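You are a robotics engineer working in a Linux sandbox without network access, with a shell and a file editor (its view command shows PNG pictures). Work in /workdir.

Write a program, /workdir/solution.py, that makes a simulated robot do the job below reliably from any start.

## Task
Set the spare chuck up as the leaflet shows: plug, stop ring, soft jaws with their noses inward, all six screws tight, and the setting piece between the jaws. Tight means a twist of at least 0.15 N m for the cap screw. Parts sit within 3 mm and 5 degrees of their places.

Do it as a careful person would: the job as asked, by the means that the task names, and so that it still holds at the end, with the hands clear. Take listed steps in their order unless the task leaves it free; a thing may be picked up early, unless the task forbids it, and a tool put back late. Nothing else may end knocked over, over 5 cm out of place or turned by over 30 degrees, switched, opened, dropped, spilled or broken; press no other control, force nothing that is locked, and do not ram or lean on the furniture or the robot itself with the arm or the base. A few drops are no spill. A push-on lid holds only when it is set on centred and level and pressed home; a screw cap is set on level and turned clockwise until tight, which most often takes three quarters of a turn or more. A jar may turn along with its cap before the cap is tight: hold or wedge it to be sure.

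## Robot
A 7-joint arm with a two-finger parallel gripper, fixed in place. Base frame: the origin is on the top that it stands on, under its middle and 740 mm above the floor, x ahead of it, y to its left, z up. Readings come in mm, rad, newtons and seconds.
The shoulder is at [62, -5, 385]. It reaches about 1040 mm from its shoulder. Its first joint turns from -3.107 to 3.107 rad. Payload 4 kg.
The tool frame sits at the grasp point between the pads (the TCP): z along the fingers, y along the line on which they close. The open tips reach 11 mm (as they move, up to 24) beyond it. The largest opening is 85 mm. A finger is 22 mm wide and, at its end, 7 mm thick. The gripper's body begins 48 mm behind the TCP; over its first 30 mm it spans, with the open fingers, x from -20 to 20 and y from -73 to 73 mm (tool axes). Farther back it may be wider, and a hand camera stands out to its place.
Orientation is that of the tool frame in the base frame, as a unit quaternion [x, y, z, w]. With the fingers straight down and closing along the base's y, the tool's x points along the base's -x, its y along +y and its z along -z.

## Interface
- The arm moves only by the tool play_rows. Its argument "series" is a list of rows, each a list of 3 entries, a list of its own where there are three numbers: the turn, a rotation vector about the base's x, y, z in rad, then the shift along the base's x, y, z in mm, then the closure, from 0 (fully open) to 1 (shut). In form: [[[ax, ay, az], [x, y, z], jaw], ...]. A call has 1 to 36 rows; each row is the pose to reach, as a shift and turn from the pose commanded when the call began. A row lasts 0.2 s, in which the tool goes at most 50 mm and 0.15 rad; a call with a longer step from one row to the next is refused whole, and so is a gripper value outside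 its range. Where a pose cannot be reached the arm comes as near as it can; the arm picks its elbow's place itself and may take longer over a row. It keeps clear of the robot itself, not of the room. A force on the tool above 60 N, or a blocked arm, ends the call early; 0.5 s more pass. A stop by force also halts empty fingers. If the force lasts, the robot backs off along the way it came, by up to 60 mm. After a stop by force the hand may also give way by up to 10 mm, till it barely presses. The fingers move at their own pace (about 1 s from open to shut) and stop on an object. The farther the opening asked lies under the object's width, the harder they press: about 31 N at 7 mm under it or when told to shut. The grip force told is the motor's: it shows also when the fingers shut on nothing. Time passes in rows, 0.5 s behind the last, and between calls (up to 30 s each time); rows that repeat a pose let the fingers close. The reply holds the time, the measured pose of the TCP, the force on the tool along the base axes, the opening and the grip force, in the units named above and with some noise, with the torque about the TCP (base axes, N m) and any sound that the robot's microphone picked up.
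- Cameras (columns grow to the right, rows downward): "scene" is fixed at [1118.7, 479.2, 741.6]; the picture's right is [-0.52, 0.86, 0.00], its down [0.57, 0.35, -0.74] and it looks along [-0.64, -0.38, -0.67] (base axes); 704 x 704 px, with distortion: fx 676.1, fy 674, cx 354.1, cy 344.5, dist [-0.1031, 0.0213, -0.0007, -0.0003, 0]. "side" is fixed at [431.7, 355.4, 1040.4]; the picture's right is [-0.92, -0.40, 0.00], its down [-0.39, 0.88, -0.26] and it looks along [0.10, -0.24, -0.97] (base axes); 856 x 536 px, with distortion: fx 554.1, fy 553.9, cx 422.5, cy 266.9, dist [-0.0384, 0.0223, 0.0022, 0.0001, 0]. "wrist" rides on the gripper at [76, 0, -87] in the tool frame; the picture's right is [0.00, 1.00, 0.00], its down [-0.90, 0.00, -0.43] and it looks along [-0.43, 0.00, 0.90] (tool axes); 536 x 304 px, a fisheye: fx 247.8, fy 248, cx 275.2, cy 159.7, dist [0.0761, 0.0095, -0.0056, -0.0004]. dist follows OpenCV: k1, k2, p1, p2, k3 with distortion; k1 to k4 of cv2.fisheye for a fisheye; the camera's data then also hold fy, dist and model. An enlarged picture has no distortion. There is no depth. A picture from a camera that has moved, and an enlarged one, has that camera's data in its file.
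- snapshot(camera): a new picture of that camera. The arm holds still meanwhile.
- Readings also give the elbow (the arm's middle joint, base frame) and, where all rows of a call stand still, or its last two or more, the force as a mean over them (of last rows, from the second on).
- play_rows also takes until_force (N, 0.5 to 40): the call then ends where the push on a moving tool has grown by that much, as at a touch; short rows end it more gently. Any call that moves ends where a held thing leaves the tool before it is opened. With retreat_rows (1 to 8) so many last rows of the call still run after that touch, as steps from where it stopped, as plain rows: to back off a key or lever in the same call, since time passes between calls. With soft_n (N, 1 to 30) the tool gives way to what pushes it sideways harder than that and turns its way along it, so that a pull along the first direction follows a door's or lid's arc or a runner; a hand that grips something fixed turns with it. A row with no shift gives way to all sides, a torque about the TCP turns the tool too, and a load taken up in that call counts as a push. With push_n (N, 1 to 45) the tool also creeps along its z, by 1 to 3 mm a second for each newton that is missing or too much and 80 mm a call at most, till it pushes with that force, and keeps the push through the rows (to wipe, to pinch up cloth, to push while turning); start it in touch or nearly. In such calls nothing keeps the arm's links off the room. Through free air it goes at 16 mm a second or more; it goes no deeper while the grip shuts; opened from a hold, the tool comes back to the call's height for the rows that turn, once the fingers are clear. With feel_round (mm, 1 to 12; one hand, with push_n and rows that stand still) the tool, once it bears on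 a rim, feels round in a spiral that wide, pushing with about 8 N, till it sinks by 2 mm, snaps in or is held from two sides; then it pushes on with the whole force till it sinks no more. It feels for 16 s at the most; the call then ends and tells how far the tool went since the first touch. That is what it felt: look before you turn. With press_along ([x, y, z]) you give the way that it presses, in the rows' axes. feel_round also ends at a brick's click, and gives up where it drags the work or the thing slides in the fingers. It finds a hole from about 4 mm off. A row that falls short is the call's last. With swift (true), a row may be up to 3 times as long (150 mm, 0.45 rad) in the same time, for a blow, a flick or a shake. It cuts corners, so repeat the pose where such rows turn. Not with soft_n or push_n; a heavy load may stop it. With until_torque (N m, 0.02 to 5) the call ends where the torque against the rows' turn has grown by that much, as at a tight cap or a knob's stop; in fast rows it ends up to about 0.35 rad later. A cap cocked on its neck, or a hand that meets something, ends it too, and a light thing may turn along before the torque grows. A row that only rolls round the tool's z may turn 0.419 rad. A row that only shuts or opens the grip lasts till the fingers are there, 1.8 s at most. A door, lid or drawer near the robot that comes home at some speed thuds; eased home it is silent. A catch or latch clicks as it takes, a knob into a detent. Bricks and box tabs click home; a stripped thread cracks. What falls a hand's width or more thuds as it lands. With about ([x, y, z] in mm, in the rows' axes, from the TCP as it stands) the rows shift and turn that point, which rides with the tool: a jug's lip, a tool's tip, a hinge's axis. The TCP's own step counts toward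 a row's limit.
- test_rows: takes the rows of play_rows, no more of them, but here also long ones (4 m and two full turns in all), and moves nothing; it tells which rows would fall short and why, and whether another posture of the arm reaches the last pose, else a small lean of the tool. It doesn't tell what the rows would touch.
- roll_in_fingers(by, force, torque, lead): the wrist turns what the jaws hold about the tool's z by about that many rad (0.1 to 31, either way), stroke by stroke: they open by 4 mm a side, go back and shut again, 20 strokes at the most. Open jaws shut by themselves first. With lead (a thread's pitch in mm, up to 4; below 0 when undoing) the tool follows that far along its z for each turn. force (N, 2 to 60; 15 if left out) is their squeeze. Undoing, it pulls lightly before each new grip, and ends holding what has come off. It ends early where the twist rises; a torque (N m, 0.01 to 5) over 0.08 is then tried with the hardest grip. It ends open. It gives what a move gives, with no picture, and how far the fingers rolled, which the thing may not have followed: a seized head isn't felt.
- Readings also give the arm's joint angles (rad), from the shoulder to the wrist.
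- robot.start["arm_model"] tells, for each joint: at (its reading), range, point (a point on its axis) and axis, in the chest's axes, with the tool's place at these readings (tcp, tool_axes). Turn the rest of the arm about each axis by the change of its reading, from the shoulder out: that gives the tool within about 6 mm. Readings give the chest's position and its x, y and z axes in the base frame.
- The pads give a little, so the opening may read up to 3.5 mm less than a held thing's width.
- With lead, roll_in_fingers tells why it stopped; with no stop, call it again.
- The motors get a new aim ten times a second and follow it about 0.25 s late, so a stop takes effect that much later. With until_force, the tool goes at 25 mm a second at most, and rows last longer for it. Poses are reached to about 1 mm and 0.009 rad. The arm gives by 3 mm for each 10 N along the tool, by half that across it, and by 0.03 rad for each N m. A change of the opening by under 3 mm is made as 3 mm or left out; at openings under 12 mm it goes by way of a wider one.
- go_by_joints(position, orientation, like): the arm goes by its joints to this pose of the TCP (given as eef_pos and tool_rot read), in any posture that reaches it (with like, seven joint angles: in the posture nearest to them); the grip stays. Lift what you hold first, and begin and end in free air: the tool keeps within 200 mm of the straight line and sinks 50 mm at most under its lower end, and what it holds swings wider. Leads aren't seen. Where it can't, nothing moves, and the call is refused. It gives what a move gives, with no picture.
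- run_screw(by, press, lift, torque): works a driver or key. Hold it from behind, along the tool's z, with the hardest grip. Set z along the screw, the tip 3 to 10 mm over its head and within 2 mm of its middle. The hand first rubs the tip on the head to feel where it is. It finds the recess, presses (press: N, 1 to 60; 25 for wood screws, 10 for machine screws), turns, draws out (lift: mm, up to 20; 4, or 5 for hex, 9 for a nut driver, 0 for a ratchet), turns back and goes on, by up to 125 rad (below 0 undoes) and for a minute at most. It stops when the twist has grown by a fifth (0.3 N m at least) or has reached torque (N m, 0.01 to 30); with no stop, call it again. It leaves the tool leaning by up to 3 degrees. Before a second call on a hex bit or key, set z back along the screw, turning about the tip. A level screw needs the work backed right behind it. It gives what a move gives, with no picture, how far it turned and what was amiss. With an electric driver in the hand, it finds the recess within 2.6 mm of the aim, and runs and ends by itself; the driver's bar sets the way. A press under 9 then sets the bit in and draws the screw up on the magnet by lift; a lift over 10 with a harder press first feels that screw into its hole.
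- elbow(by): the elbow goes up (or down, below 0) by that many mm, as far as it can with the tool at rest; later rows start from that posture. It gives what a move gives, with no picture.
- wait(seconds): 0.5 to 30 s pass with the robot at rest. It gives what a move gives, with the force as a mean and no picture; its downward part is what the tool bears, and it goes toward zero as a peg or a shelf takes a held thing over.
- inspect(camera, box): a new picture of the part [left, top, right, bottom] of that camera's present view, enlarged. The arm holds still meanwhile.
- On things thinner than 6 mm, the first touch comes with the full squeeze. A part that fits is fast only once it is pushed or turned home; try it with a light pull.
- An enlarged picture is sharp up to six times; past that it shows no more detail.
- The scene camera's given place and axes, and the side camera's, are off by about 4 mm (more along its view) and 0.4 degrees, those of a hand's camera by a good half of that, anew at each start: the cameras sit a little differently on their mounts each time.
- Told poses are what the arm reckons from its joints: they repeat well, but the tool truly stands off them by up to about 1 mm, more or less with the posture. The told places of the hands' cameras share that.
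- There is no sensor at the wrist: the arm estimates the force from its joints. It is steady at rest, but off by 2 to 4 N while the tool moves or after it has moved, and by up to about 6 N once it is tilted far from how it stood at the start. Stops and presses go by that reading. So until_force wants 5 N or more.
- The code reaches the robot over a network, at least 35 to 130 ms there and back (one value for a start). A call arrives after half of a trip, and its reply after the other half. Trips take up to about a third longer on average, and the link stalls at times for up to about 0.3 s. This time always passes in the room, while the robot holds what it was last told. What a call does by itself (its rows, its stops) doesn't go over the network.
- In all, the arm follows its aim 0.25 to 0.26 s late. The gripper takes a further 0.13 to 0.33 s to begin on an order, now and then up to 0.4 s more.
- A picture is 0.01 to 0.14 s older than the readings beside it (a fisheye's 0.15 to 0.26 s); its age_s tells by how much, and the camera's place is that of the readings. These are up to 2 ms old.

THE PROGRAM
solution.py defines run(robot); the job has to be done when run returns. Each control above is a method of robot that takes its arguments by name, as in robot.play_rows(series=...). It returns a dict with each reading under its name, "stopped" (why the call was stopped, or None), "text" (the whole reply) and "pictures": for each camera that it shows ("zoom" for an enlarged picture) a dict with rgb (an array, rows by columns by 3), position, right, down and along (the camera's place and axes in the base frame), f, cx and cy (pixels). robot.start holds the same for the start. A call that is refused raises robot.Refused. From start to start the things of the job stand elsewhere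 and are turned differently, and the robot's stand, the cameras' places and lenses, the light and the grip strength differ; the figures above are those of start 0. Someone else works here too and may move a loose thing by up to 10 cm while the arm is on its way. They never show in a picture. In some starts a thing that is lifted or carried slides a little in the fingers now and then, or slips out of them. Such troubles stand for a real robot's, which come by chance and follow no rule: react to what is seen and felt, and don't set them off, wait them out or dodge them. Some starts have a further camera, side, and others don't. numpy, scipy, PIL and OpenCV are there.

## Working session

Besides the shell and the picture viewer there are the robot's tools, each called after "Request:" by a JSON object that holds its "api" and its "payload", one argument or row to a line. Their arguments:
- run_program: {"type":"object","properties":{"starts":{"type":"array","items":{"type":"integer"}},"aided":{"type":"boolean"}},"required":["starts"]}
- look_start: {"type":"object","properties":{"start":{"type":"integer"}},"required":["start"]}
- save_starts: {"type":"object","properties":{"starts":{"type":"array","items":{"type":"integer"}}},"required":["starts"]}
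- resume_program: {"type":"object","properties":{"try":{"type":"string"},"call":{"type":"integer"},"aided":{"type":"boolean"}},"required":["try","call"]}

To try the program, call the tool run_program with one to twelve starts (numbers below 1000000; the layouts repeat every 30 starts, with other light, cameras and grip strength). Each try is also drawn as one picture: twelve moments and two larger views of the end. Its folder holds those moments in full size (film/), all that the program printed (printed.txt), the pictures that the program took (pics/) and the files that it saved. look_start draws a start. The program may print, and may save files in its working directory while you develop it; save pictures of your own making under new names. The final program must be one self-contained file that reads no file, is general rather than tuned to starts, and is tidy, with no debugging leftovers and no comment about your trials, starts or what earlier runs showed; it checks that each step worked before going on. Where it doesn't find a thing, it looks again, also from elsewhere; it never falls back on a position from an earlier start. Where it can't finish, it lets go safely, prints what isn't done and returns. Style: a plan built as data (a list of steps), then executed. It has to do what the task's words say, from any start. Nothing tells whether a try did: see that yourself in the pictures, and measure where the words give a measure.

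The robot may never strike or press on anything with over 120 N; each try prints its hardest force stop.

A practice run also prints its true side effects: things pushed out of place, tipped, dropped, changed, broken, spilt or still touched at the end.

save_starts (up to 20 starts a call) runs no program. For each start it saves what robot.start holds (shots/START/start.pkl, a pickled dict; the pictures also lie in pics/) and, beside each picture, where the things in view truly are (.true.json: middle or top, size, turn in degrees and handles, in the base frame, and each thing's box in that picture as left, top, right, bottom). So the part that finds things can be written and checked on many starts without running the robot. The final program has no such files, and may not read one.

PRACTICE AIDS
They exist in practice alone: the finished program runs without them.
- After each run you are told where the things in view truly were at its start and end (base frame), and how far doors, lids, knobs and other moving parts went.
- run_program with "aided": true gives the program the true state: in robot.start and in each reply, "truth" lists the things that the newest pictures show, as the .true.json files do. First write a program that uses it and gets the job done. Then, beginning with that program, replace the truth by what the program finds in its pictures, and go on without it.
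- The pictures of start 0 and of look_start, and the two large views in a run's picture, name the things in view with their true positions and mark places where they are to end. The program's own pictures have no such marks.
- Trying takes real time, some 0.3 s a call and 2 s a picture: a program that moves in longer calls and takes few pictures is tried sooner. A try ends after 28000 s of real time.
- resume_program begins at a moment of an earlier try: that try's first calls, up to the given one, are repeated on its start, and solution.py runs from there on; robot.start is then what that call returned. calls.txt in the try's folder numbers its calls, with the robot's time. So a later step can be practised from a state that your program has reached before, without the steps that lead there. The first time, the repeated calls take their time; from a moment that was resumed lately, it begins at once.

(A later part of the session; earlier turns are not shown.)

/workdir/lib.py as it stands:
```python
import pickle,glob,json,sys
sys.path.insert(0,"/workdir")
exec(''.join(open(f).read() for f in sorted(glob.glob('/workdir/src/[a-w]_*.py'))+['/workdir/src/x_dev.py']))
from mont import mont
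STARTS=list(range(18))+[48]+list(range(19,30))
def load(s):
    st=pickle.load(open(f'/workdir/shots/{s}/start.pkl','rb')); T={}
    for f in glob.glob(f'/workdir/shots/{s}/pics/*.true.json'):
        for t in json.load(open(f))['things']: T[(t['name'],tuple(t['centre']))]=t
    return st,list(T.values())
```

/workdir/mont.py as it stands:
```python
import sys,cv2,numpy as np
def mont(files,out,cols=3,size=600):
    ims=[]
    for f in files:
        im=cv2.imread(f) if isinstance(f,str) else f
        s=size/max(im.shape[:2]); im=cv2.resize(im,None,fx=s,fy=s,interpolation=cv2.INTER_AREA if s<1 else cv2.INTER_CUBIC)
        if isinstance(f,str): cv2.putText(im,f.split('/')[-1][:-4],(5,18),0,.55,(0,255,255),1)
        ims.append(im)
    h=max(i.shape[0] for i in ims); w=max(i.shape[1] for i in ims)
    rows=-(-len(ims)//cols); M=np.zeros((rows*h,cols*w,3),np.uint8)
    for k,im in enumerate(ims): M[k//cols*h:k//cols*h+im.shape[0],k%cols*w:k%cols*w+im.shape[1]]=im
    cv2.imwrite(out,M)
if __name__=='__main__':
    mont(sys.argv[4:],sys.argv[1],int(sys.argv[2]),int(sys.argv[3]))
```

```bash
cd /workdir && cat src/b_things.py src/c_vision.py
```

```text
# ---------------------------------------------------------------- the things of the job

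FACE, MASTER_TOP, JAW_TOP = 70.0, 79.0, 107.0      # heights on the chuck
JAW_RADIUS = 58.0                                  # from the chuck's axis to the middle of a seated jaw
JAW_HOLES = (-12.0, 16.0)                          # along a jaw, whose nose points to -x
THIRDS = [2 * np.pi * k / 3 for k in range(3)]
BLOCK_HOLES = [(x, y) for x in (-32, 0, 32) for y in (-18, 18)]
HOLE_FLOOR = 6.0                                   # of the holes in the screw block and in the key's stand


def thrice(marks):
    return [(points @ rot(third * Z).T, tangents @ rot(third * Z).T) for third in THIRDS for points, tangents in marks]


def arc(radius, height, start, end):
    points, tangents = circle((0, 0, height), radius, 90)
    kept = slice(round(start / 4), round(end / 4))
    return points[kept], tangents[kept]


def rounded_box(low, high, radius):
    bulges = [unit(np.array(way, float)) for way in itertools.product((0, 1), repeat=3) if any(way)]
    return np.vstack([box(np.add(low, radius * (1 - bulge)), np.subtract(high, radius * (1 - bulge))) for bulge in bulges])


CHUCK_BODIES = [lathe((85, 10), (85, FACE - 2), (83, FACE))] + [
    box((JAW_RADIUS - 30, -15, FACE), (JAW_RADIUS + 30, 15, MASTER_TOP)) @ rot(third * Z).T for third in THIRDS]
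CHUCK_MARKS = ([circle((JAW_RADIUS + x, 0, MASTER_TOP), 4.0, 20) for x in JAW_HOLES]
               + [line((JAW_RADIUS + a, y, MASTER_TOP), (JAW_RADIUS + b, y, MASTER_TOP), 3)
                  for y in (-15, 15) for a, b in ((-28, -3), (8, 29))]
               + [line((JAW_RADIUS + 30, 5 * y, MASTER_TOP), (JAW_RADIUS + 30, 15 * y, MASTER_TOP), 3) for y in (-1, 1)]
               + [circle((-66.1, 0, FACE + 0.5), 3.85, 16), arc(83, FACE, 20, 100)])
CHUCK = Shape(CHUCK_BODIES, thrice(CHUCK_MARKS + [arc(24, FACE, 0, 120)]), outlined=0)
PLATE = Shape([box((-100, -100, 0), (100, 100, 10)), CHUCK_BODIES[0]], spacing=5)
BLOCK = Shape([box((-57, -32, 0), (57, 32, 22))], spacing=3)
KEY_STAND = Shape([box((-28, -22, 0), (28, 22, 40))], [circle((0, 0, 40), 4.6, 20)])
PLUG = Shape([lathe((22.5, 0), (23, 0.5), (23, 15.5), (22.5, 16)), lathe((8, 16), (8, 29), (7, 30), sides=24)])
RING = Shape([lathe((24, 0), (25, 1), (25, 15), (24, 16))], [circle((0, 0, 16), 9.3)], [circle((0, 0, 0), 9.3)])
JAW = Shape([prism([(30, -15), (30, 15), (-22, 15), (-30, 7), (-30, -7), (-22, -15)], 0, 28)],
            [circle((x, 0, 28), 7.8) for x in JAW_HOLES], [circle((x, 0, 0), 4.5, 16) for x in JAW_HOLES])
SCREW = Shape([lathe((6.5, 25), (6.5, 32.3), (5.8, 33), sides=32), lathe((3.3, 0), (4, 0.7), (4, 25), sides=24)],
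              [circle((0, 0, 33), 3.3, 18)], spacing=1.0)
PIECE = Shape([lathe((26, 0), (27.5, 1.5), (27.5, 38.5), (26, 40))])
KEY = Shape([rounded_box((-38, -9, 98), (38, 9, 116), 4), lathe((3.46, 0), (3.46, 98), sides=6)], creases=False)

# The leaflet is a leaning board; its origin lies in the middle of its lower edge.
LEAFLET = Solid([(x, y, z) for x in (-215, 215) for y, z in ((-4, 0), (130, 268), (195, 0))])
LEAFLET_SPOTS = [(colour, np.array([(x, z / 2, z) for x, z in spots])) for colour, spots in (
    ("brass", [(-50, 66), (-60, 64), (-40, 64), (152, 57), (-15, 112), (51, 81)]),
    ("red", [(50, 184), (36, 184), (64, 184), (85, 231)]),
    ("steel", [(x, z) for x in range(-200, 201, 40) for z in (5, 120)]))] + [
    ("bench", np.array([(x, -10, 0) for x in range(-200, 201, 20)]))]

# The pads close on `point` of a thing across `width`, with their lowest corner `depth` below that point.
# `ways` are the headings of the closing line on the thing as it rests, or None where any will do.
Grip = namedtuple("Grip", "point width depth ways")
ACROSS, ALONG = (np.pi / 2, -np.pi / 2), (0, np.pi)


class Stance:
    """One way in which a thing rests; `turns` counts the turns about the vertical that leave its look as it was."""

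    def __init__(self, name, shape, colour, turns, grips=(), tipped=(0, 0, 0), floor=0.0):
        self.name, self.shape, self.colour, self.turns, self.grips = name, shape, colour, turns, grips
        self.upright = not any(tipped)
        corners = shape.corners @ rot(tipped).T
        low, high = corners.min(axis=0), corners.max(axis=0)
        self.rest = pose((*-(low + high)[:2] / 2, floor - low[2]), rot(tipped))
        self.half = (high - low)[:2] / 2
        self.top = self.seen_from_above()
        spokes = circle((0, 0, 0), 1)[0]
        reach = (carry(self.rest, shape.corners) @ spokes.T).max(axis=0)[:, None]
        self.rim = spokes * (1.2 * reach + 3) + self.top[:, 2].mean() * Z
        self.ground = spokes * (reach + 25)

    def seen_from_above(self):
        """Points spread over the upper surface."""
        points = np.array([(x, y, 0) for x in np.linspace(-0.8, 0.8, 7) * self.half[0] for y in np.linspace(-0.7, 0.7, 5) * self.half[1]])
        heights = np.arange(300, 0, -0.5)
        plumb = carry(inverse(self.rest), points[:, None] + heights[:, None] * Z)
        inside = np.any([solid.clearance(plumb) < -0.3 for solid in self.shape.solids], axis=0)
        return (points + heights[inside.argmax(axis=1)][:, None] * Z)[inside.any(axis=1)]


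CHUCK_BODY = Stance("chuck", Shape(CHUCK_BODIES[:1], spacing=5), "steel", np.inf, floor=10)
FIXTURES = [Stance("screw block", BLOCK, "blue", 2), Stance("key stand", KEY_STAND, "blue", 2)]
STANCES = [
    Stance("key", KEY, "orange", 2, [Grip((0, 0, 107), 18, 13, ACROSS)], floor=HOLE_FLOOR),
    Stance("setting piece", PIECE, "brass", np.inf, [Grip((0, 0, 32), 55, 9, None)]),
    Stance("stop ring", RING, "red", np.inf, [Grip((0, 0, 11), 50, 6, None)]),
    Stance("soft jaw", JAW, "steel", 1, [Grip((1, 0, 18), 30, 12, ACROSS), Grip((0, 0, 20), 60, 9, ALONG)]),
    Stance("plug", PLUG, "black", np.inf, [Grip((0, 0, 24), 16, 6.5, None)]),
    Stance("screw", SCREW, "black", 1, [Grip((0, 0, 29), 13, 5, ACROSS)], tipped=(0, 83 * DEG, 0)),
]
SCREW_IN_BLOCK = Stance("screw", SCREW, "black", np.inf, [Grip((0, 0, 29.5), 13, 5, None)], floor=HOLE_FLOOR)

# ---------------------------------------------------------------- pictures

def camera_pose(picture):
    axes = np.array([picture["right"], picture["down"], picture["along"]]).T
    return pose(picture["position"], rot(rotvec(axes)))


def raw_pixels(picture, points):
    """Where points, given in the camera's frame, lie in its own distorted picture."""
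    matrix = np.array([[picture["f"], 0, picture["cx"]], [0, picture.get("fy", picture["f"]), picture["cy"]], [0, 0, 1]])
    project = cv2.fisheye.projectPoints if picture.get("model") == "fisheye" else cv2.projectPoints
    distortion = np.array(picture.get("dist", np.zeros(4)), float)
    return project(np.reshape(points, (-1, 1, 3)), np.zeros(3), np.zeros(3), matrix, distortion)[0].reshape(-1, 2)


def sample(image, pixels):
    flat = np.ascontiguousarray(pixels, np.float32).reshape(-1, pixels.shape[-2], 2)
    values = cv2.remap(image, flat, None, cv2.INTER_LINEAR, borderMode=cv2.BORDER_REPLICATE)
    return values.reshape(pixels.shape[:-1] + image.shape[2:])


class View:
    """A picture without distortion, with the pose of its camera."""

    def __init__(self, picture):
        self.pose = camera_pose(picture)
        self.focal = np.array([picture["f"], picture.get("fy", picture["f"])])
        self.centre = np.array([picture["cx"], picture["cy"]]) - 0.5
        self.rgb = np.ascontiguousarray(picture["rgb"])
        if "dist" in picture:
            matrix = np.vstack([np.c_[np.diag(self.focal), self.centre], Z])
            self.rgb = cv2.undistort(self.rgb, matrix, np.array(picture["dist"], float))
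        self.size = np.array(self.rgb.shape[1::-1])
        self.tones = cv2.GaussianBlur(16 * np.sqrt(self.rgb.astype(np.float32)), (0, 0), 0.9)

    def colours(self):
        return colour_map(self)

    @property
    def eye(self):
        return self.pose[:3, 3]

    def project(self, points):
        local = (points - self.eye) @ self.pose[:3, :3]
        return local[..., :2] / np.maximum(local[..., 2:], 1.0) * self.focal + self.centre

    def on_plane(self, pixels, height):
        rays = np.c_[(pixels - self.centre) / self.focal, np.ones(len(pixels))] @ self.pose[:3, :3].T
        return self.eye + rays * (height - self.eye[2]) / np.minimum(rays[:, 2:], -1e-3)

    def shows(self, pixels, margin=2):
        return ((pixels > margin) & (pixels < self.size - 1 - margin)).all(axis=-1)

    def scale(self, point):
        """Pixels to the mm at that point."""
        return self.focal[0] / max((point - self.eye) @ self.pose[:3, 2], 1.0)

    def normals(self, points, tangents):
        along = unit(self.project(points + 0.1 * tangents) - self.project(points))
        return along[..., ::-1] * (-1, 1)

    def edge_field(self, blur):
        """For each pixel a tensor that gives the strength, up to about 1, of an edge in any direction."""
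        smooth = cv2.GaussianBlur(self.tones, (0, 0), max(0.5 * blur, 0.3))
        gx, gy = (cv2.Sobel(smooth, cv2.CV_32F, *order, scale=max(blur, 2.0) / 16) for order in ((1, 0), (0, 1)))
        tensor = np.dstack([(gx * gx).sum(axis=2), (gx * gy).sum(axis=2), (gy * gy).sum(axis=2)])
        return tensor / (tensor[..., :1] + tensor[..., 2:] + 12.0 ** 2)

    def nearest_edges(self, points, tangents, reach):
        """Searches across each model edge; gives the pixel found, the normal, and whether an edge is there."""
        pixels, normals = self.project(points), self.normals(points, tangents)
        count = max(4, int(2 * reach * self.scale(points.mean(axis=0))))
        steps = 0.5 * np.arange(-count - 2, count + 3)
        across = pixels[:, None] + steps[:, None] * normals[:, None]
        along = (normals[:, ::-1] * (1, -1))[:, None]
        profile = sum(sample(self.tones, across + side * along) for side in (-1.5, 0, 1.5)) / 3
        slope = np.linalg.norm(profile[:, 2:] - profile[:, :-2], axis=2)
        before, peak, after, steps = slope[:, :-2], slope[:, 1:-1], slope[:, 2:], steps[2:-2]
        worth = np.where((peak >= before) & (peak > after), np.sqrt(peak), 0) * (1 - 0.6 * (steps / steps[-1]) ** 2)
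        best = np.arange(len(points)), worth.argmax(axis=1)
        bend = np.minimum(before[best] - 2 * peak[best] + after[best], -1e-6)
        offset = steps[best[1]] + np.clip(0.25 * (before[best] - after[best]) / bend, -0.5, 0.5)
        found = (worth[best] > 0) & (peak[best] > 2.5) & self.shows(pixels)
        return pixels + offset[:, None] * normals, normals, found


Fit = namedtuple("Fit", "pose quality")
ON_A_TOP = np.array([20, 20, 0.5, 0.002, 0.002, 0.5])


def best_guesses(view, shape, guesses, shifts, blur, screens=(), keep=3):
    """Tries each guessed pose at each shift and gives those whose edges fall best on the picture's."""
    field = view.edge_field(blur * view.scale(carry(guesses[0], shape.middle)))
    ranked = []
    for guess in guesses:
        points, tangents = shape.visible(guess, view.eye, screens)
        if len(points) < 8:
            continue
        stride = 1 + len(points) // 160
        points, tangents = carry(guess, points[::stride]), tangents[::stride] @ guess[:3, :3].T
        u, v = view.normals(points, tangents).T
        pixels = view.project(points + shifts[:, None])
        tensor = sample(field, pixels)
        across = tensor[..., 0] * u * u + 2 * tensor[..., 1] * u * v + tensor[..., 2] * v * v
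        scores = ((1.5 * across - 0.5 * (tensor[..., 0] + tensor[..., 2])) * view.shows(pixels)).mean(axis=1)
        ranked.append((scores.max(), shifted(guess, shifts[scores.argmax()])))
    return [guess for _, guess in sorted(ranked, key=lambda entry: -entry[0])[:keep]]


def grid(first, second, reach, step):
    """Shifts that cover a disc in the plane of two directions."""
    steps = step * np.arange(-int(reach / step), int(reach / step) + 1)
    return np.array([a * first + b * second for a in steps for b in steps if np.hypot(a, b) <= reach + 1e-6])


def softened(misses, scale):
    """Residuals in which stray edges count for little."""
    return np.sign(misses) * scale * np.sqrt(np.log1p((misses / scale) ** 2))


def refine(views, shape, guess, freedom=ON_A_TOP, axes=np.eye(3), screens=(), reaches=(2.0, 1.2, 0.7, 0.5)):
    """Fits the shape's edges to the pictures. Freedom: how far it may shift along and turn about the axes."""
    pivot = carry(guess, shape.middle)
    grain = max(1.0, 3.0 / max(view.scale(pivot) for view in views))
    change, quality = np.zeros(6), 0.0

    def moved(by):
        return shifted(turned(guess, axes @ by[3:], pivot), axes @ by[:3])

    for reach in reaches:
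        place, matches, expected = moved(change), [], 0
        for view in views:
            points, tangents = shape.visible(place, view.eye, screens)
            if len(points):
                pixels, normals, found = view.nearest_edges(carry(place, points), tangents @ place[:3, :3].T, reach * grain)
                matches.append((view, points[found], pixels[found], normals[found] / view.scale(pivot)))
                expected += len(points)
        if sum(len(match[1]) for match in matches) < 10:
            return Fit(place, 0.0)

        def misses(by):
            frame = moved(by)
            return np.concatenate([((view.project(carry(frame, points)) - pixels) * normals).sum(axis=1)
                                   for view, points, pixels, normals in matches])

        change = least_squares(lambda by: np.append(softened(misses(by), 0.25 * reach * grain), 0.4 * by / freedom), change,
                               x_scale=[1, 1, 1, 0.03, 0.03, 0.03], max_nfev=8).x
        quality = (np.abs(misses(change)) < 0.25 * grain).sum() / expected
    return Fit(moved(change), quality)
```

```bash
cd /workdir && cat src/d_arm.py src/e_finding.py src/x_dev.py
```

```text
# ---------------------------------------------------------------- the arm

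FINGERS_DOWN = np.diag([-1.0, 1.0, -1.0])
ROBOT_STAND = [box((-112, -127, 66), (112, 217, 102)), lathe((112, 0), (112, 70), sides=16),
               lathe((52, 100), (52, 440), sides=12) + (60, 0, 0), lathe((55, 100), (55, 1200), sides=12) + (-50, 165, 0)]


def tip_reach(opening):
    """How far the finger tips stand beyond the TCP; they swing on links of 57 mm."""
    return np.sqrt(57.15 ** 2 - (opening / 2 - 5) ** 2) - 32.7


def hand_axes(yaw, tilt=0.0):
    """Fingers down and the camera looking along yaw; a tilt leans the fingers to the camera's side."""
    return rot(yaw * Z) @ FINGERS_DOWN @ rot(tilt * Y)


def skin(low, high, spacing):
    """Points on the faces of a box."""
    ticks = [np.linspace(a, b, int(np.ceil(abs(b - a) / spacing)) + 1) for a, b in zip(low, high)]
    points = np.array(list(itertools.product(*ticks)))
    return points[((points == low) | (points == high)).any(axis=1)]


HAND_BODY = np.vstack([skin((-20, -73, -80), (20, 73, -48), 16), skin((-44, -24, -115), (-20, 24, -70), 14),
                       skin((64, -15, -120), (100, 15, -82), 13), skin((30, -48, -175), (74, 48, -140), 16),
                       lathe(*[(41, z) for z in range(-92, -210, -14)], sides=16),
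                       lathe(*[(52, z) for z in range(-210, -340, -30)], sides=12)])
PAD = np.vstack([skin((-11, 0, -18), (11, 7, 0), 5.5), skin((-12, 0, -38), (12, 12, -22), 8)])
KNUCKLE = skin((-19, 2, -62), (19, 31, -41), 12)


def finger_points(opening):
    one = np.vstack([PAD, KNUCKLE]) + (0, opening / 2, tip_reach(opening))
    return np.vstack([one, one * (1, -1, 1)])


def finger_screens(opening, tool):
    """The fingers as bodies that hide things from the hand's camera."""
    one = np.vstack([box((-11.5, 0.1, -38), (11.5, 7.5, 0.5)), box((-13, 3, -50), (13, 14, -30))]) + (0, opening / 2, tip_reach(opening))
    return [(Solid(one * (1, side, 1)), tool) for side in (1, -1)]


class Linkage:
    """The arm as shoulder, elbow and wrist, for planning."""

    def __init__(self, start):
        model = start["arm_model"]
        points = np.array(model["point"])
        self.shoulder = start["chest position"] + points[0] * (1, 1, 0) + points[1] * Z
        self.upper, self.fore, self.hand = (np.linalg.norm(b - a) for a, b in
                                            ((points[1], points[3]), (points[3], points[5]), (points[5], model["tcp"])))
        self.low, self.high = np.array(model["range"]).T

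    def forward(self, joints):
        upper = Rotation.from_euler("ZY", joints[:2]).as_matrix()
        fore = upper @ Rotation.from_euler("ZY", (-joints[2], joints[3])).as_matrix()
        hand = fore @ Rotation.from_euler("ZYZ", (-joints[4], joints[5], np.pi - joints[6])).as_matrix()
        return pose(self.shoulder + self.upper * upper[:, 2] + self.fore * fore[:, 2] + self.hand * hand[:, 2], hand)

    def posture(self, tool, spare=3.0):
        """Joint angles for the pose with the elbow as nearly on top as may be, or None if it is out of reach."""
        wrist = tool[:3, 3] - self.hand * tool[:3, 2] - self.shoulder
        span = np.linalg.norm(wrist)
        longest, shortest = (np.hypot(self.upper + self.fore * np.cos(bend), self.fore * np.sin(bend))
                             for bend in (self.low[3], self.high[3]))
        if not shortest + spare < span < longest - spare:
            return None
        bend = np.arccos((span ** 2 - self.upper ** 2 - self.fore ** 2) / (2 * self.upper * self.fore))
        lift = np.arctan2(self.fore * np.sin(bend), self.upper + self.fore * np.cos(bend))
        on_top = rot(lift * unit(np.cross(wrist, Z))) @ unit(wrist)
        for swivel in (0, 0.25, -0.25, 0.5, -0.5):
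            elbow = rot(swivel * unit(wrist)) @ on_top
            first = heading(elbow), angle_between(Z, elbow)
            upper = Rotation.from_euler("ZY", first).as_matrix()
            third = -heading(upper.T @ (wrist - self.upper * elbow))
            rest = (upper @ Rotation.from_euler("ZY", (-third, bend)).as_matrix()).T @ tool[:3, :3]
            fifth, sixth = heading(rest[:, 2]), angle_between(Z, rest[:, 2])
            if abs(fifth) > np.pi / 2:
                fifth, sixth = wrap(fifth + np.pi), -sixth
            last = heading((Rotation.from_euler("ZY", (fifth, sixth)).as_matrix().T @ rest)[:, 0])
            joints = np.array([*first, third, bend, -fifth, sixth, wrap(np.pi - last)])
            margin = np.array([0.1, 0.1, 0.1, 0, 0.1, 0.1, 0.2])
            if (joints > self.low + margin).all() and (joints < self.high - margin).all():
                return joints
        return None


class Arm:
    """Moves to absolute poses and takes pictures."""

    def __init__(self, robot):
        self.robot = robot
        self.linkage = Linkage(robot.start)
        self.cameras = robot.start["pictures"]
        self.take(robot.start)
        self.aim = self.tool
        self.mount = self.told_mount = inverse(self.tool) @ camera_pose(self.cameras["wrist"])
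        self.closure = 1 - min(self.opening / 85, 1)

    def take(self, reading):
        self.reading = reading
        self.tool = pose(reading["eef_pos"], Rotation.from_quat(reading["tool_rot"]).as_matrix())
        self.joints = np.array(reading["joint angles"])
        self.opening = reading["grip_width"]
        self.settled = False

    def call(self, control, aim=None, **arguments):
        """Runs a control. The aim is the pose that it leaves commanded, from which the next rows count."""
        try:
            self.take(getattr(self.robot, control)(**arguments))
        except self.robot.Refused as refusal:
            raise Trouble(f"the robot refused {control}: {refusal}") from None
        stopped = self.reading["stopped"]
        self.aim = self.tool if stopped or aim is None else aim
        return stopped

    def move(self, goal, speed=150, rests=0, **options):
        """Goes straight to a pose; gives the reason if it was stopped on the way."""
        start = self.aim
        shift, turn = goal[:3, 3] - start[:3, 3], rotvec(goal[:3, :3] @ start[:3, :3].T)
        count = int(np.ceil(max(np.linalg.norm(shift) / (0.2 * speed), np.linalg.norm(turn) / 0.1, 1)))
        calls = -(-count // 32)
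        count = -(-count // calls)
        shares = [min(row / count, 1) / calls for row in range(1, count + rests + 1)]
        rows = [[(share * turn).tolist(), (share * shift).tolist(), self.closure] for share in shares]
        for done in np.arange(1, calls + 1) / calls:
            aim = pose(start[:3, 3] + done * shift, rot(done * turn) @ start[:3, :3])
            stopped = self.call("play_rows", aim, series=rows, **options)
            if stopped:
                return stopped
        self.settled = rests > 0
        return None

    def swing_to(self, goal, joints):
        quaternion = Rotation.from_matrix(goal[:3, :3]).as_quat()
        return self.call("go_by_joints", goal, position=goal[:3, 3].tolist(), orientation=quaternion.tolist(), like=joints.tolist())

    def grip(self, opening):
        self.closure = float(np.clip(1 - opening / 85, 0, 1))
        self.call("play_rows", self.aim, series=[[[0, 0, 0], [0, 0, 0], self.closure]])
        self.settled = True

    def rest(self):
        self.call("wait", self.aim, seconds=0.5)
        self.settled = True

    def look(self, point, radius, camera="wrist"):
        """An enlarged picture of a ball round the point, or None if the camera does not see it."""
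        picture = self.cameras[camera]
        if not self.settled:
            self.rest()
        local = carry(inverse(self.tool @ self.mount if camera == "wrist" else camera_pose(picture)), point)
        pixel, size = raw_pixels(picture, local)[0], np.array(picture["rgb"].shape[1::-1])
        half = max(picture["f"] * np.arctan2(radius, np.linalg.norm(local)), 30)
        low, high = np.maximum(pixel - half, 0), np.minimum(pixel + half, size)
        if local[2] < 10 or (high - low < 0.8 * half).any():
            return None
        view = View(self.robot.inspect(camera=camera, box=[int(edge) for edge in (*low, *high)])["pictures"]["zoom"])
        if camera == "wrist":
            view.tool = self.tool = pose(self.tool[:3, 3], view.pose[:3, :3] @ self.told_mount[:3, :3].T)
            view.pose = self.tool @ self.mount
        return view


def calibrate(views, chuck, mount):
    """Fits the chuck's pose and the true place of the hand's camera to pictures from several sides."""
    freedom = np.array([20, 20, 0.02, 0.004, 0.004, 0.5, 3, 3, 3, 0.006, 0.006, 0.006])
    change = np.zeros(12)

    def apply(by):
        true_mount = mount @ pose(by[6:9], rot(by[9:]))
        for view in views:
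            view.pose = view.tool @ true_mount
        return shifted(turned(chuck, by[3:6], carry(chuck, FACE * Z)), by[:3]), true_mount

    for reach in (4.0, 3.0, 2.0, 1.2, 0.8, 0.8):
        place, matches, expected = apply(change)[0], [], 0
        for view in views:
            points, tangents = CHUCK.visible(place, view.eye)
            pixels, normals, found = view.nearest_edges(carry(place, points), tangents @ place[:3, :3].T, reach)
            matches.append((view, points[found], pixels[found], normals[found] / view.scale(carry(place, FACE * Z))))
            expected += len(points)

        def misses(by):
            frame = apply(by)[0]
            return np.concatenate([((view.project(carry(frame, points)) - pixels) * normals).sum(axis=1)
                                   for view, points, pixels, normals in matches])

        change = least_squares(lambda by: np.append(softened(misses(by), 0.25 * reach), 0.4 * by / freedom), change,
                               x_scale=[1, 1, 1, 0.01, 0.01, 0.01] * 2, max_nfev=10).x
    quality = (np.abs(misses(change)) < 0.4).sum() / expected
    return (*apply(change), quality)



# ---------------------------------------------------------------- finding things

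BENCH_TINT = np.array([0.25, -0.28])               # log(red / green), log(blue / green)
TINTS = {"bench": (0, 0), "steel": (-0.24, 0.27), "blue": (-0.66, 0.74), "red": (1.1, -0.1),
         "orange": (0.43, -0.48), "brass": (-0.04, -0.53), "other": (-0.55, 0.1)}
COLOURS = [*TINTS, "black"]

Sighting = namedtuple("Sighting", "stance pose score")


def colour_map(view):
    """Names each pixel's colour, judged against the bench's in the same picture."""
    light = np.log(cv2.GaussianBlur(view.rgb.astype(np.float32), (0, 0), 0.8) + 4)
    tints = light[..., [0, 2]] - light[..., 1:2]
    bench, brightness = BENCH_TINT, np.log(95)
    for window in (0.12, 0.08):
        near = np.linalg.norm(tints - bench, axis=2) < window
        if near.mean() > 0.03:
            bench, brightness = np.median(tints[near], axis=0), np.median(light[..., 1][near])
    names = np.argmin([np.linalg.norm(tints - bench - tint, axis=2) for tint in TINTS.values()], axis=0)
    dark = np.isin(names, [COLOURS.index("steel"), COLOURS.index("other")]) & (light[..., 1] < brightness - 0.3)
    return np.where(dark, COLOURS.index("black"), names)


def share(view, points, colour):
    """Which part of the points, along their last but one axis, has that colour in the picture."""
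    pixels = view.project(points)
    columns, rows = np.moveaxis(np.clip(pixels.round(), 0, view.size - 1).astype(int), -1, 0)
    shown = view.shows(pixels, 0)
    return ((view.colours[rows, columns] == COLOURS.index(colour)) & shown).sum(axis=-1) / np.maximum(shown.sum(axis=-1), 0.6 * shown.shape[-1])


def colour_score(view, stance, places, yaw):
    """How well the colours fit the thing standing on the bench at each of the places."""
    top, rim, ground = (places[:, None] + points @ rot(yaw * Z).T for points in (stance.top, stance.rim, stance.ground))
    return share(view, top, stance.colour) * (1 - share(view, rim, stance.colour)) * np.minimum(share(view, ground, "bench") / 0.3, 1)


def in_sight(view, points, screens):
    free = view.shows(view.project(points))
    for solid, frame in screens:
        into = inverse(frame)
        free[free] = ~solid.hides(carry(into, points[free]), carry(into, view.eye))
    return free


def yaws(stance, step):
    span = 2 * np.pi / stance.turns
    return np.linspace(0, span, max(1, round(span / step)), endpoint=False)


def under_colour(view, colour, height, step, centre, reach):
    """Places on the bench, near the centre, over which that colour would lie if it were at that height."""
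    pixels = np.argwhere(view.colours[::2, ::2] == COLOURS.index(colour))[:, ::-1] * 2.0
    places = np.unique((view.on_plane(pixels, height) / step).round(), axis=0) * (step, step, 0)
    return places[np.linalg.norm((places - centre)[:, :2], axis=1) < reach]


def colour_peaks(view, stance, centre, reach, screens):
    """Level poses at which the colours suggest the thing, the likeliest first."""
    step, height = stance.half.min() / 3, stance.top[:, 2].mean()
    places = under_colour(view, stance.colour, height, step, centre, reach)
    places = places[in_sight(view, places + height * Z, screens)]
    if not len(places):
        return []
    turns = yaws(stance, 15 * DEG)
    scores = np.array([colour_score(view, stance, places, yaw) for yaw in turns])
    best, peaks = scores.max(axis=0), []
    while len(peaks) < 8 and best.max() > 0.25:
        at = best.argmax()
        peaks.append(level(*places[at], turns[scores[:, at].argmax()]))
        best[np.linalg.norm(places - places[at], axis=1) < 1.2 * stance.half.max()] = 0
    return peaks


def pin_down(view, stance, guess, reach, screens=(), turn=np.pi):
    """The best fit of a resting thing's edges within some reach and turn of a guessed level pose."""
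    blur = max(0.8, reach / 6, 1.5 / view.scale(guess[:3, 3]))
    turns = [yaw for yaw in yaws(stance, min(2 * blur / stance.half.max(), 0.2))
             if stance.turns == np.inf or abs(wrap(yaw * stance.turns)) <= turn * stance.turns]
    guesses = best_guesses(view, stance.shape, [guess @ level(0, 0, 0, yaw) @ stance.rest for yaw in turns],
                           grid(X, Y, reach, blur / 1.5), blur, screens, keep=4)
    fits = [refine([view], stance.shape, start, screens=screens) for start in guesses]
    return max(fits, key=lambda fit: fit.quality, default=Fit(guess @ stance.rest, 0.0))


def footing(stance, place):
    """The level pose on the bench under a resting thing."""
    frame = place @ inverse(stance.rest)
    return level(*frame[:2, 3], 0, heading(frame[:3, 0]))


def sightings(view, stance, centre, reach, screens=()):
    """Where the picture shows things in this stance, the surest first."""
    found = []
    for peak in colour_peaks(view, stance, centre, reach, screens):
        fit = pin_down(view, stance, peak, 0.6 * stance.half.min() + 3, screens)
        foot = footing(stance, fit.pose)
        score = fit.quality * colour_score(view, stance, foot[None, :3, 3], heading(foot[:3, 0]))[0]
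        found.append(Sighting(stance, fit.pose, score))
    return sorted(found, key=lambda sighting: -sighting.score)


def find_leaflet(view, centre):
    """The leaflet's pose and how well its drawings and its lower edge fit there."""
    anchor = LEAFLET_SPOTS[0][1][0]
    places = under_colour(view, "brass", anchor[2], 4, centre, 600)
    best = Fit(None, 0.0)
    for yaw in np.arange(0, 360, 1.5) * DEG if len(places) else ():
        origins = places - rot(yaw * Z) @ (anchor * (1, 1, 0))
        scores = np.prod([(share(view, origins[:, None] + spots @ rot(yaw * Z).T, colour) + 0.2) / 1.2
                          for colour, spots in LEAFLET_SPOTS], axis=0)
        if scores.max() > best.quality:
            best = Fit(level(*origins[scores.argmax()], yaw), scores.max())
    return best

# dev hooks
import pickle, time
np.set_printoptions(precision=2, suppress=True, linewidth=170)
_count = [0]
def overlay(v, sh, T, screens=(), k=1.0):
    im = cv2.resize((255*(v.rgb[:, :, ::-1]/255.)**.7).astype(np.uint8), None, fx=k, fy=k, interpolation=cv2.INTER_CUBIC)
    for u in (v.project(carry(T, sh.visible(T, v.eye, screens)[0]))+.5)*k-.5:
        cv2.circle(im, tuple(int(x) for x in np.clip(np.round(u), -9999, 9999)), 1, (0, 255, 0), -1)
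    return im
def show(tag, v, sh, T, screens=()):
    _count[0] += 1
    cv2.imwrite('o%03d_%s.jpg' % (_count[0], tag.replace(' ', '_')), overlay(v, sh, T, screens))
    return _count[0]
def brief(T): return '%s rv%s' % (T[:3, 3].round(2), np.degrees(rotvec(T[:3, :3])).round(1))
```

```bash
cd /workdir && cat exp1.py; echo ------; cat exp5.py
```

```text
def run(robot):
    a=Arm(robot); K=a.linkage; keep=[]
    def st(t): r=a.reading; print(t,r['time_s'],r['eef_pos'],r['force'],r['moment'],r['grip_width'],r['gripper_force'],r['stopped'],[l for l in r['text'].split('\n') if 'sound' in l or 'hear' in l])
    def J(T): 
        q=K.posture(T); 
        if q is None: print('unreachable',brief(T)); raise Trouble('reach')
        a.swing_to(T,q)
    def grasp(P,g,yaw,tilt):
        c=carry(P,g.point); R=hand_axes(yaw,tilt); depth=(c[2]-P[2,3]-g.floor-11*abs(np.sin(tilt)))/np.cos(tilt)
        return pose(c-(tip_reach(g.width)-depth)*R[:,2],R)
    C=level(521,-10,0,-np.pi/2); V=[]
    for yaw in (-60,-140,-220,-300):
        J(pose(carry(C,[0,0,175]),hand_axes(yaw*DEG))); V.append(a.look(carry(C,[0,0,75]),95))
    C,a.mount,q=calibrate(V,C,a.mount); print('chuck',brief(C),brief(a.mount),q)
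    def inhand(kind,held,tag):
        P=a.tool@held; v=a.look(carry(P,kind.shape.middle),kind.shape.radius+8); P=a.tool@held; S=finger_screens(a.opening,a.tool)
        f=refine([v],kind.shape,P,np.array([3,.7,3,.02,.1,.02]),a.tool[:3,:3],S); show(tag,v,kind.shape,f.pose,S)
        keep.append((tag,kind.name,v.pose,v.focal,v.centre,v.rgb,a.tool,a.opening,P,f.pose))
        print(' inhand',tag,a.tool[:3,:3].T@(carry(f.pose,kind.shape.middle)-carry(P,kind.shape.middle)),np.degrees(a.tool[:3,:3].T@rotvec(f.pose[:3,:3]@P[:3,:3].T)),round(f.quality,2))
        return inverse(a.tool)@f.pose
    def job(kind,P,yaw,tilt,seat,pyaw,above=0.,stop=-2):
        g=kind.grips[0]; G=grasp(P,g,yaw,tilt)
        a.grip(g.width+(8 if kind is SCREW else 14))
        J(pose(G[:3,3]-G[:3,2]*(150-G[2,3]),G[:3,:3])); a.move(shifted(G,-45*G[:3,2]),rests=2)
        v=a.look(carry(P,kind.shape.middle),kind.shape.radius+8); S=finger_screens(a.opening,a.tool)
        if kind is SCREW: S+=[(BLOCK.solids[0],level(305,115,0))]
        f=refine([v],kind.shape,best_guesses(v,kind.shape,[P],grid(X,Y,4,.5),.6,S)[0],screens=S); show('see'+kind.name,v,kind.shape,f.pose,S); print(kind.name,brief(f.pose),round(f.quality,2))
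        if kind.turns==1: yaw+=wrap(heading(f.pose[:3,0])-heading(P[:3,0]))
        P=f.pose; G=grasp(P,g,yaw,tilt)
        a.move(shifted(G,-12*G[:3,2])); a.move(G,until_force=8); st(' down'); print('  err',a.tool[:3,3]-G[:3,3])
        a.grip(0); st(' grip'); held=inverse(a.tool)@P
        a.move(shifted(a.aim,25*Z),speed=80); st(' lift'); a.move(shifted(a.aim,-G[:3,2]*(160-a.tool[2,3])),rests=2)
        held=inhand(kind,held,'lifted')
        if kind.turns==0: seat=pose(seat[:3,3],rot((pyaw-yaw)*Z)@level(0,0,0,heading(P[:3,0]))[:3,:3])
        goal=seat@inverse(held); J(shifted(goal,(175-goal[2,3])*Z)); a.move(shifted(goal,above*Z),rests=2)
        held=inhand(kind,held,'hover'); goal=seat@inverse(held)
        a.move(shifted(goal,(above-3)*Z),rests=1); print('  err',a.tool[:3,3]-goal[:3,3])
        a.move(shifted(goal,stop*Z),speed=25,until_force=10); st(' in'); print('  err',a.tool[:3,3]-goal[:3,3])
        inhand(kind,held,'in'); st(' rest')
        a.grip(g.width+7); st(' open'); a.move(shifted(a.aim,50*Z),rests=2)
        v=a.look(carry(seat,kind.shape.middle),kind.shape.radius+15)
        S=finger_screens(a.opening,a.tool)+[(s,C) for s in CHUCK.solids]+placed
        f=refine([v],kind.shape,seat,np.array([3,3,3,.05,.05,.05]),screens=S); show('set'+kind.name,v,kind.shape,f.pose,S)
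        print(' seated',brief(inverse(seat)@f.pose),round(f.quality,2))
        placed.extend((s,seat) for s in kind.shape.solids)
        a.move(shifted(a.aim,(185-a.tool[2,3])*Z))
    placed=[]
    try:
        job(PLUG,level(823,75,0),-174*DEG,20*DEG,C@level(0,0,54),-90*DEG,above=30)
        job(RING,level(865,-51,0),-184*DEG,22*DEG,C@level(0,0,70),-90*DEG,above=22,stop=5)
        for (x,y,yaw,hy),k in zip(((718,111,-165,-165),(754,25,96,-84),(708,-164,11,-169)),(0,1,2)):
            job(JAW,level(x,y,0,yaw*DEG),hy*DEG,0,C@level(0,0,0,THIRDS[k])@level(JAW_RADIUS,0,MASTER_TOP),0,above=12)
        for k,(x,y) in enumerate(((337,133),(337,97),(305,133),(305,97),(273,133),(273,97))):
            job(SCREW,level(x,y,6),-90*DEG,0,C@level(0,0,0,THIRDS[k//2])@level(JAW_RADIUS+JAW_HOLES[k%2],0,JAW_TOP-22),-90*DEG,above=32,stop=0)
        J(pose((400,-50,260),hand_axes(-90*DEG)))
        print(repr(C),repr(a.mount))
    finally:
        pickle.dump((keep,C,a.mount),open('keep.pkl','wb'))
------


def run(robot):
    s0=pickle.load(open('/workdir/shots/0/start.pkl','rb')); _,C,mount=pickle.load(open('/workdir/runs/009_start0/keep.pkl','rb'))
    now=robot.start; robot.start=s0; a=Arm(robot); a.take(now); a.aim=a.tool; a.mount=mount; a.closure=1-a.opening/85
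    K=a.linkage; keep=[]
    def st(t): r=a.reading; print(t,r['time_s'],r['eef_pos'],np.degrees(rotvec(a.tool[:3,:3]@FINGERS_DOWN)).round(1),r['force'],r['moment'],r['grip_width'],r['gripper_force'],r['stopped'],r['joint angles'])
    def J(T): a.swing_to(T,K.posture(T))
    P=level(320,-50,6); R=hand_axes(0.)
    a.grip(36); J(pose((320,-50,230),R)); a.move(pose((320,-50,170),R),rests=2)
    v=a.look(carry(P,[0,0,80]),60); S=finger_screens(a.opening,a.tool)+[(KEY_STAND.solids[0],level(320,-50,0))]
    f=refine([v],KEY.shape,P,screens=S); show('key',v,KEY.shape,f.pose,S); print(brief(f.pose),f.quality); P=f.pose
    f=refine([v],KEY_STAND,level(320,-50,0),screens=finger_screens(a.opening,a.tool)+[(s,P) for s in KEY.shape.solids]); show('stand',v,KEY_STAND,f.pose); print(brief(f.pose),f.quality)
    G=pose(carry(P,[0,0,94+tip_reach(18)]),hand_axes(heading(P[:3,0]))); print(brief(G))
    a.move(G,until_force=8); st('down'); a.grip(0); st('grip'); held=inverse(a.tool)@P
    a.move(shifted(a.aim,50*Z),speed=60); st('lift'); a.move(shifted(a.aim,80*Z),rests=2)
    def see(tag,r=60):
        T=a.tool@held; v=a.look(carry(T,[0,0,60]),r); T=a.tool@held; show(tag,v,KEY.shape,T,finger_screens(a.opening,a.tool)); keep.append((tag,v,T))
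        v=a.look(carry(T,[0,0,10]),25); show(tag+'tip',v,KEY.shape,T,finger_screens(a.opening,a.tool))
        v=a.look(carry(T,[0,0,50]),80,'scene'); show(tag+'scene',v,KEY.shape,T)
    def truth(top):
        v=a.robot.snapshot(camera='scene'); print('   TRUE',[(t['centre'],t['yaw'],t['tilt']) for t in v.get('truth',[]) if ('screw' in t['name'] and np.hypot(*(np.array(t['centre'])-top)[:2])<5) or 'key' in t['name']])
    def lg(t,top):
        r=a.reading; print('%-8s t%.1f tip%s yaw%.0f lean%s F%s M%s w%.1f q%s el%s %s'%(t,r['time_s'],carry(a.tool@held,[0,0,0])-top,np.degrees(heading(-a.tool[:3,0])),np.degrees(a.tool[:2,2]).round(1),r['force'],r['moment'],r['grip_width'],np.round(r['joint angles'],1)[[2,6]],r['elbow'],(r['stopped'] or '')[:90]))
    def roll(by,step,rests=0,**o):
        n=int(np.ceil(abs(by)/step)); rows=[[[0,0,by*min(i/n,1)],[0,0,0],1.] for i in range(1,n+1+rests)]
        return a.call('play_rows',series=rows,**o)
    def over(top,yaw,h,off=(0,0,0)): return pose(top+h*Z+off,rot(yaw*Z))@inverse(held)
    def syaw(top):
        v=a.robot.snapshot(camera='scene'); T=v['truth']
        return [t['yaw'] for t in T if 'screw' in t['name'] and np.hypot(*(np.array(t['centre'])-top)[:2])<5][0],[t['tilt'] for t in T if 'key' in t['name']]
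    for k in (3,1):
        top=carry(C@level(0,0,0,THIRDS[k//2]),[JAW_RADIUS+JAW_HOLES[k%2],0,111.3]); az=heading(top-K.shoulder)
        J(over(top,270*DEG,25)); v=a.look(top,12); show('hex',v,SCREW.shape,pose(top-33*Z)); keep.append((v,top))
        cases=[(0,0,0),(10,0,0),(-15,0,0),(20,0,0),(-25,0,0),(30,0,0),(0,.7,0),(0,0,.7),(0,-1.1,0),(0,0,-1.1),(0,1.5,0),(0,0,1.5),(0,-2,0),(10,.7,0),(-10,0,.7),(15,-1,0),(-15,0,-1)]
        for ph,dx,dy in cases:
            sy,kt=syaw(top); yaw=(270+(sy+30-270+30)%60-30+ph)*DEG
            want=top+(dx,dy,0); a.move(over(want,yaw,2),rests=1); errs=[]
            for n in range(4):
                e=(carry(a.tool@held,[0,0,0])-want)*(1,1,0); errs.append(round(np.linalg.norm(e),1))
                if np.linalg.norm(e)<.3 or n==3: break
                a.move(shifted(a.aim,-e),rests=1)
            a.move(shifted(a.aim,-5*Z),speed=12,rests=1); e2=carry(a.tool@held,[0,0,0])-top; F=a.reading['force']
            a.move(shifted(a.aim,6*Z)); print('ph%d off %.1f %.1f'%(ph,dx,dy),errs,'-> tip',e2,'F',F,'screw yaw',sy,'key tilt',kt)
        a.move(shifted(a.aim,30*Z),rests=2); print()
    pickle.dump([(v.rgb,v.pose,v.focal,v.centre,t) for v,t in [k for k in keep if len(k)==2]],open('hex.pkl','wb'))
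```

View /workdir/start0/pics/000_scene.png

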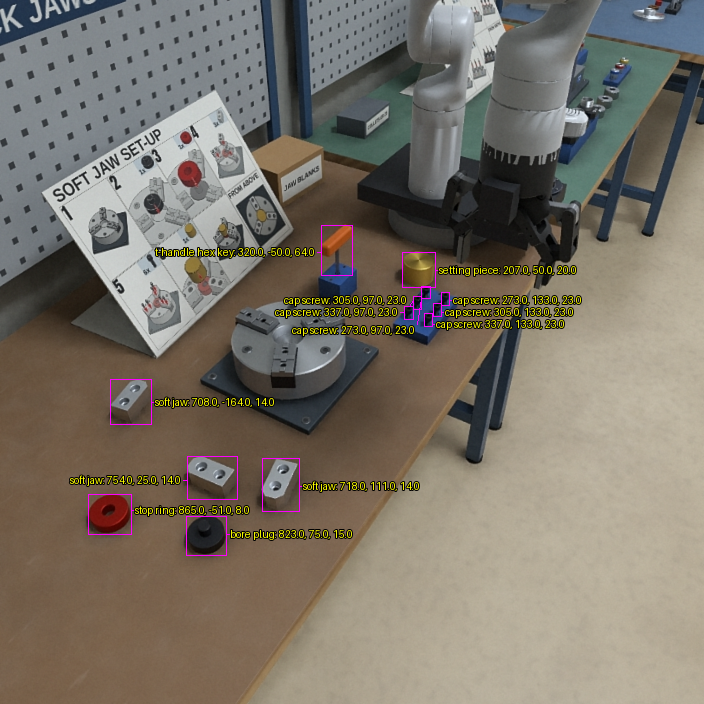

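```bash
cd /workdir && cat tmp/m.py; python3 - <<'E'
exec(open('/workdir/lib.py').read())
st,T=load(0)
for t in T: print({k:v for k,v in t.items() if k!='box'})
print(st.keys()); print(st['arm_model'])
E
ls runs; ls runs/009_start0; tail -30 runs/009_start0/printed.txt; ls shots | wc -l
```

```text
exec(open('/workdir/lib.py').read())
names={'key':'t-handle hex key','plug':'bore plug','screw':'cap screw'}
W={}
for s in STARTS:
    st,T=load(s); v=View(st['pictures']['scene']); t0=time.time()
    c=sightings(v,CHUCK_BODY,np.zeros(3),1000)[0]; C=c.pose[:3,3]
    l=find_leaflet(v,C); tl=[t for t in T if t['name']=='leaflet']
    e=[(inverse(level(*t['centre'][:2],0,t['yaw']*DEG)@level(0,-96,0))@l.pose) for t in tl]
    P=pin_down(v,PLATE_STANCE,level(*C[:2],0),8) if 0 else None
    line_='%d leaf %.2f %s |'%(s,l.quality,[(x[:2,3].round().tolist(),round(np.degrees(heading(x[:3,0])))) for x in e])
    scr=[(LEAFLET,l.pose)]+[(Solid(b),np.eye(4)) for b in ROBOT_STAND]+[(CHUCK_BODY.shape.solids[0],c.pose)]
    for S in FIXTURES+STANCES:
        f=sightings(v,S,C,560,scr); tr=[np.array(t['centre']) for t in T if t['name']==names.get(S.name,S.name) and (S.name!='screw' or t['tilt']>30)]
        good=[];bad=[]
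        for x in f:
            d=[np.linalg.norm((carry(x.pose,S.shape.middle)-t)[:2]) for t in tr]
            (good if (d and min(d)<25) or S in FIXTURES else bad).append('%.2f'%x.score)
        line_+=' %s %s%s%s;'%(S.name.split()[-1],','.join(good[:3]),'' if S in FIXTURES or len(good)>=len(tr) else ' MISS',' x'+bad[0] if bad else '')
    print(line_,round(time.time()-t0,1))
{'name': 'bore plug', 'centre': [823.0, 75.0, 15.0], 'size': [46.0, 46.0, 30.0], 'yaw': 31.0, 'tilt': 0, 'foot_top_z': [0.0, 30.0]}
{'name': 'stop ring', 'centre': [865.0, -51.0, 8.0], 'size': [50.0, 50.0, 16.0], 'yaw': -35.0, 'tilt': 0, 'foot_top_z': [0.0, 16.0]}
{'name': 'setting piece', 'centre': [207.0, 50.0, 20.0], 'size': [55.0, 55.0, 40.0], 'yaw': -21.0, 'tilt': 0, 'foot_top_z': [0.0, 40.0]}
{'name': 'soft jaw', 'centre': [718.0, 111.0, 14.0], 'size': [60.0, 30.0, 28.0], 'yaw': -165.0, 'tilt': 0, 'foot_top_z': [0.0, 28.0]}
{'name': 'soft jaw', 'centre': [754.0, 25.0, 14.0], 'size': [60.0, 30.0, 28.0], 'yaw': 96.0, 'tilt': 0, 'foot_top_z': [0.0, 28.0]}
{'name': 'soft jaw', 'centre': [708.0, -164.0, 14.0], 'size': [60.0, 30.0, 28.0], 'yaw': 11.0, 'tilt': 0, 'foot_top_z': [0.0, 28.0]}
{'name': 'cap screw', 'centre': [337.0, 133.0, 23.0], 'size': [13.0, 13.0, 33.0], 'yaw': 0.0, 'tilt': 0, 'foot_top_z': [6.0, 39.0]}
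{'name': 'cap screw', 'centre': [305.0, 133.0, 23.0], 'size': [13.0, 13.0, 33.0], 'yaw': 0.0, 'tilt': 0, 'foot_top_z': [6.0, 39.0]}
{'name': 'cap screw', 'centre': [273.0, 133.0, 23.0], 'size': [13.0, 13.0, 33.0], 'yaw': 0.0, 'tilt': 0, 'foot_top_z': [6.0, 39.0]}
{'name': 'cap screw', 'centre': [337.0, 97.0, 23.0], 'size': [13.0, 13.0, 33.0], 'yaw': 0.0, 'tilt': 0, 'foot_top_z': [6.0, 39.0]}
{'name': 'cap screw', 'centre': [305.0, 97.0, 23.0], 'size': [13.0, 13.0, 33.0], 'yaw': 0.0, 'tilt': 0, 'foot_top_z': [6.0, 39.0]}
{'name': 'cap screw', 'centre': [273.0, 97.0, 23.0], 'size': [13.0, 13.0, 33.0], 'yaw': 0.0, 'tilt': 0, 'foot_top_z': [6.0, 39.0]}
{'name': 't-handle hex key', 'centre': [320.0, -50.0, 64.0], 'size': [76.0, 18.0, 116.0], 'yaw': 180.0, 'tilt': 0, 'foot_top_z': [6.0, 122.0]}
dict_keys(['stopped', 'text', 'time_s', 'eef_pos', 'tool_rot', 'force', 'moment', 'grip_width', 'gripper_force', 'joint angles', 'elbow', 'chest position', 'chest axes', 'pictures', 'arm_model'])
{'at': [0.44139, 0.63146, -0.22567, 1.32907, 0.14155, 1.19695, 2.46406], 'range': [[-3.05433, 3.05433], [-2.19911, 2.19911], [-3.05433, 3.05433], [0.03491, 2.53073], [-3.05433, 3.05433], [-2.04204, 2.04204], [-3.05433, 3.05433]], 'point': [[60.0, 0.0, -128.3], [62.3, -4.9, 0.0], [177.3, 42.4, 169.8], [285.9, 100.6, 340.5], [433.5, 227.3, 265.2], [510.2, 289.2, 226.5], [510.0, 289.4, 59.0]], 'axis': [[0.0, 0.0, 1.0], [-0.4272, 0.9042, 0.0], [-0.5338, -0.2522, -0.8072], [-0.5796, 0.8041, 0.1321], [-0.7256, -0.583, 0.3654], [-0.6261, 0.7797, 0.0008], [0.0007, -0.0005, 1.0]], 'slides': [False, False, False, False, False, False, False], 'tcp': [509.9, 289.4, -83.0], 'tool_axes': [[-1.0, 0.001, 0.0007], [0.001, 1.0, 0.0005], [-0.0007, 0.0005, -1.0]]}
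003_start0
004_start0
005_start0
006_start0
007_start0
008_start0
009_start0
010_start0
011_start0
012_start0
013_start0
calls.txt
film
film.png
keep.pkl
o001_seeplug.jpg
o002_lifted.jpg
o003_hover.jpg
o004_in.jpg
o005_setplug.jpg
o006_seestop_ring.jpg
o007_lifted.jpg
o008_hover.jpg
o009_in.jpg
o010_setstop_ring.jpg
o011_seesoft_jaw.jpg
o012_lifted.jpg
o013_hover.jpg
o014_in.jpg
o015_setsoft_jaw.jpg
o016_seesoft_jaw.jpg
o017_lifted.jpg
o018_hover.jpg
o019_in.jpg
o020_setsoft_jaw.jpg
o021_seesoft_jaw.jpg
o022_lifted.jpg
o023_hover.jpg
o024_in.jpg
o025_setsoft_jaw.jpg
o026_seescrew.jpg
o027_lifted.jpg
o028_hover.jpg
o029_in.jpg
o030_setscrew.jpg
o031_seescrew.jpg
o032_lifted.jpg
o033_hover.jpg
o034_in.jpg
o035_setscrew.jpg
o036_seescrew.jpg
o037_lifted.jpg
o038_hover.jpg
o039_in.jpg
o040_setscrew.jpg
o041_seescrew.jpg
o042_lifted.jpg
o043_hover.jpg
o044_in.jpg
o045_setscrew.jpg
o046_seescrew.jpg
o047_lifted.jpg
o048_hover.jpg
o049_in.jpg
o050_setscrew.jpg
pics
printed.txt
solution.py
screw [273.15 132.5    6.14] rv[-0.   0.   0.1] 0.62
 down 273.5 [272.9, 132.0, 54.8] [-0.5, 0.3, -0.7] [0.01, -0.01, 0.13] 19.6 0.0 None []
  err [-0.25 -0.5  -0.27]
 grip 274.9 [272.7, 131.9, 54.7] [-0.3, 0.4, -0.4] [-0.02, 0.02, 0.14] 13.3 30.7 None []
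 lift 275.8 [273.6, 132.3, 79.4] [-0.9, -0.5, -1.6] [0.16, -0.08, 0.23] 13.3 31.2 None []
 inhand lifted [ 0.59 -0.09 -1.74] [-0.69 -1.64 -0.03] 0.7
 inhand hover [ 0.15 -0.05 -0.3 ] [-0.02 -0.33 -0.06] 0.78
  err [-0.38 -0.59 28.9 ]
 in 284.2 [480.2, 10.3, 131.7] [-0.2, -1.4, 0.5] [0.39, -0.07, -0.02] 13.3 30.7 None []
  err [ 0.02 -0.29  0.2 ]
 inhand in [ 1.04 -0.02 -0.33] [-0.01  4.22 -0.01] 0.58
 rest 285.3 [480.3, 10.4, 131.7] [-0.5, -1.4, 0.2] [0.4, -0.08, -0.03] 13.3 30.7 None []
 open 287.1 [480.3, 10.4, 131.6] [-0.4, -1.4, 0.3] [0.41, -0.08, -0.04] 19.6 0.0 None []
 seated [ 0.73  1.88 -0.39] rv[-0.2 -1.  -0.1] 0.75
unreachable [273.  97. 150.] rv[127.3 127.3   0. ]
Traceback (most recent call last):
  File "solution.py", line 652, in run
    job(SCREW,level(x,y,6),-90*DEG,0,C@level(0,0,0,THIRDS[k//2])@level(JAW_RADIUS+JAW_HOLES[k%2],0,JAW_TOP-22),-90*DEG,above=32,stop=0)
    ~~~^^^^^^^^^^^^^^^^^^^^^^^^^^^^^^^^^^^^^^^^^^^^^^^^^^^^^^^^^^^^^^^^^^^^^^^^^^^^^^^^^^^^^^^^^^^^^^^^^^^^^^^^^^^^^^^^^^^^^^^^^^^^^^^^
  File "solution.py", line 622, in job
    J(pose(G[:3,3]-G[:3,2]*(150-G[2,3]),G[:3,:3])); a.move(shifted(G,-45*G[:3,2]),rests=2)
    ~^^^^^^^^^^^^^^^^^^^^^^^^^^^^^^^^^^^^^^^^^^^^^
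  File "solution.py", line 604, in J
    if q is None: print('unreachable',brief(T)); raise Trouble('reach')
                                                 ^^^^^^^^^^^^^^^^^^^^^^
<run_path>.Trouble: reach
30
```

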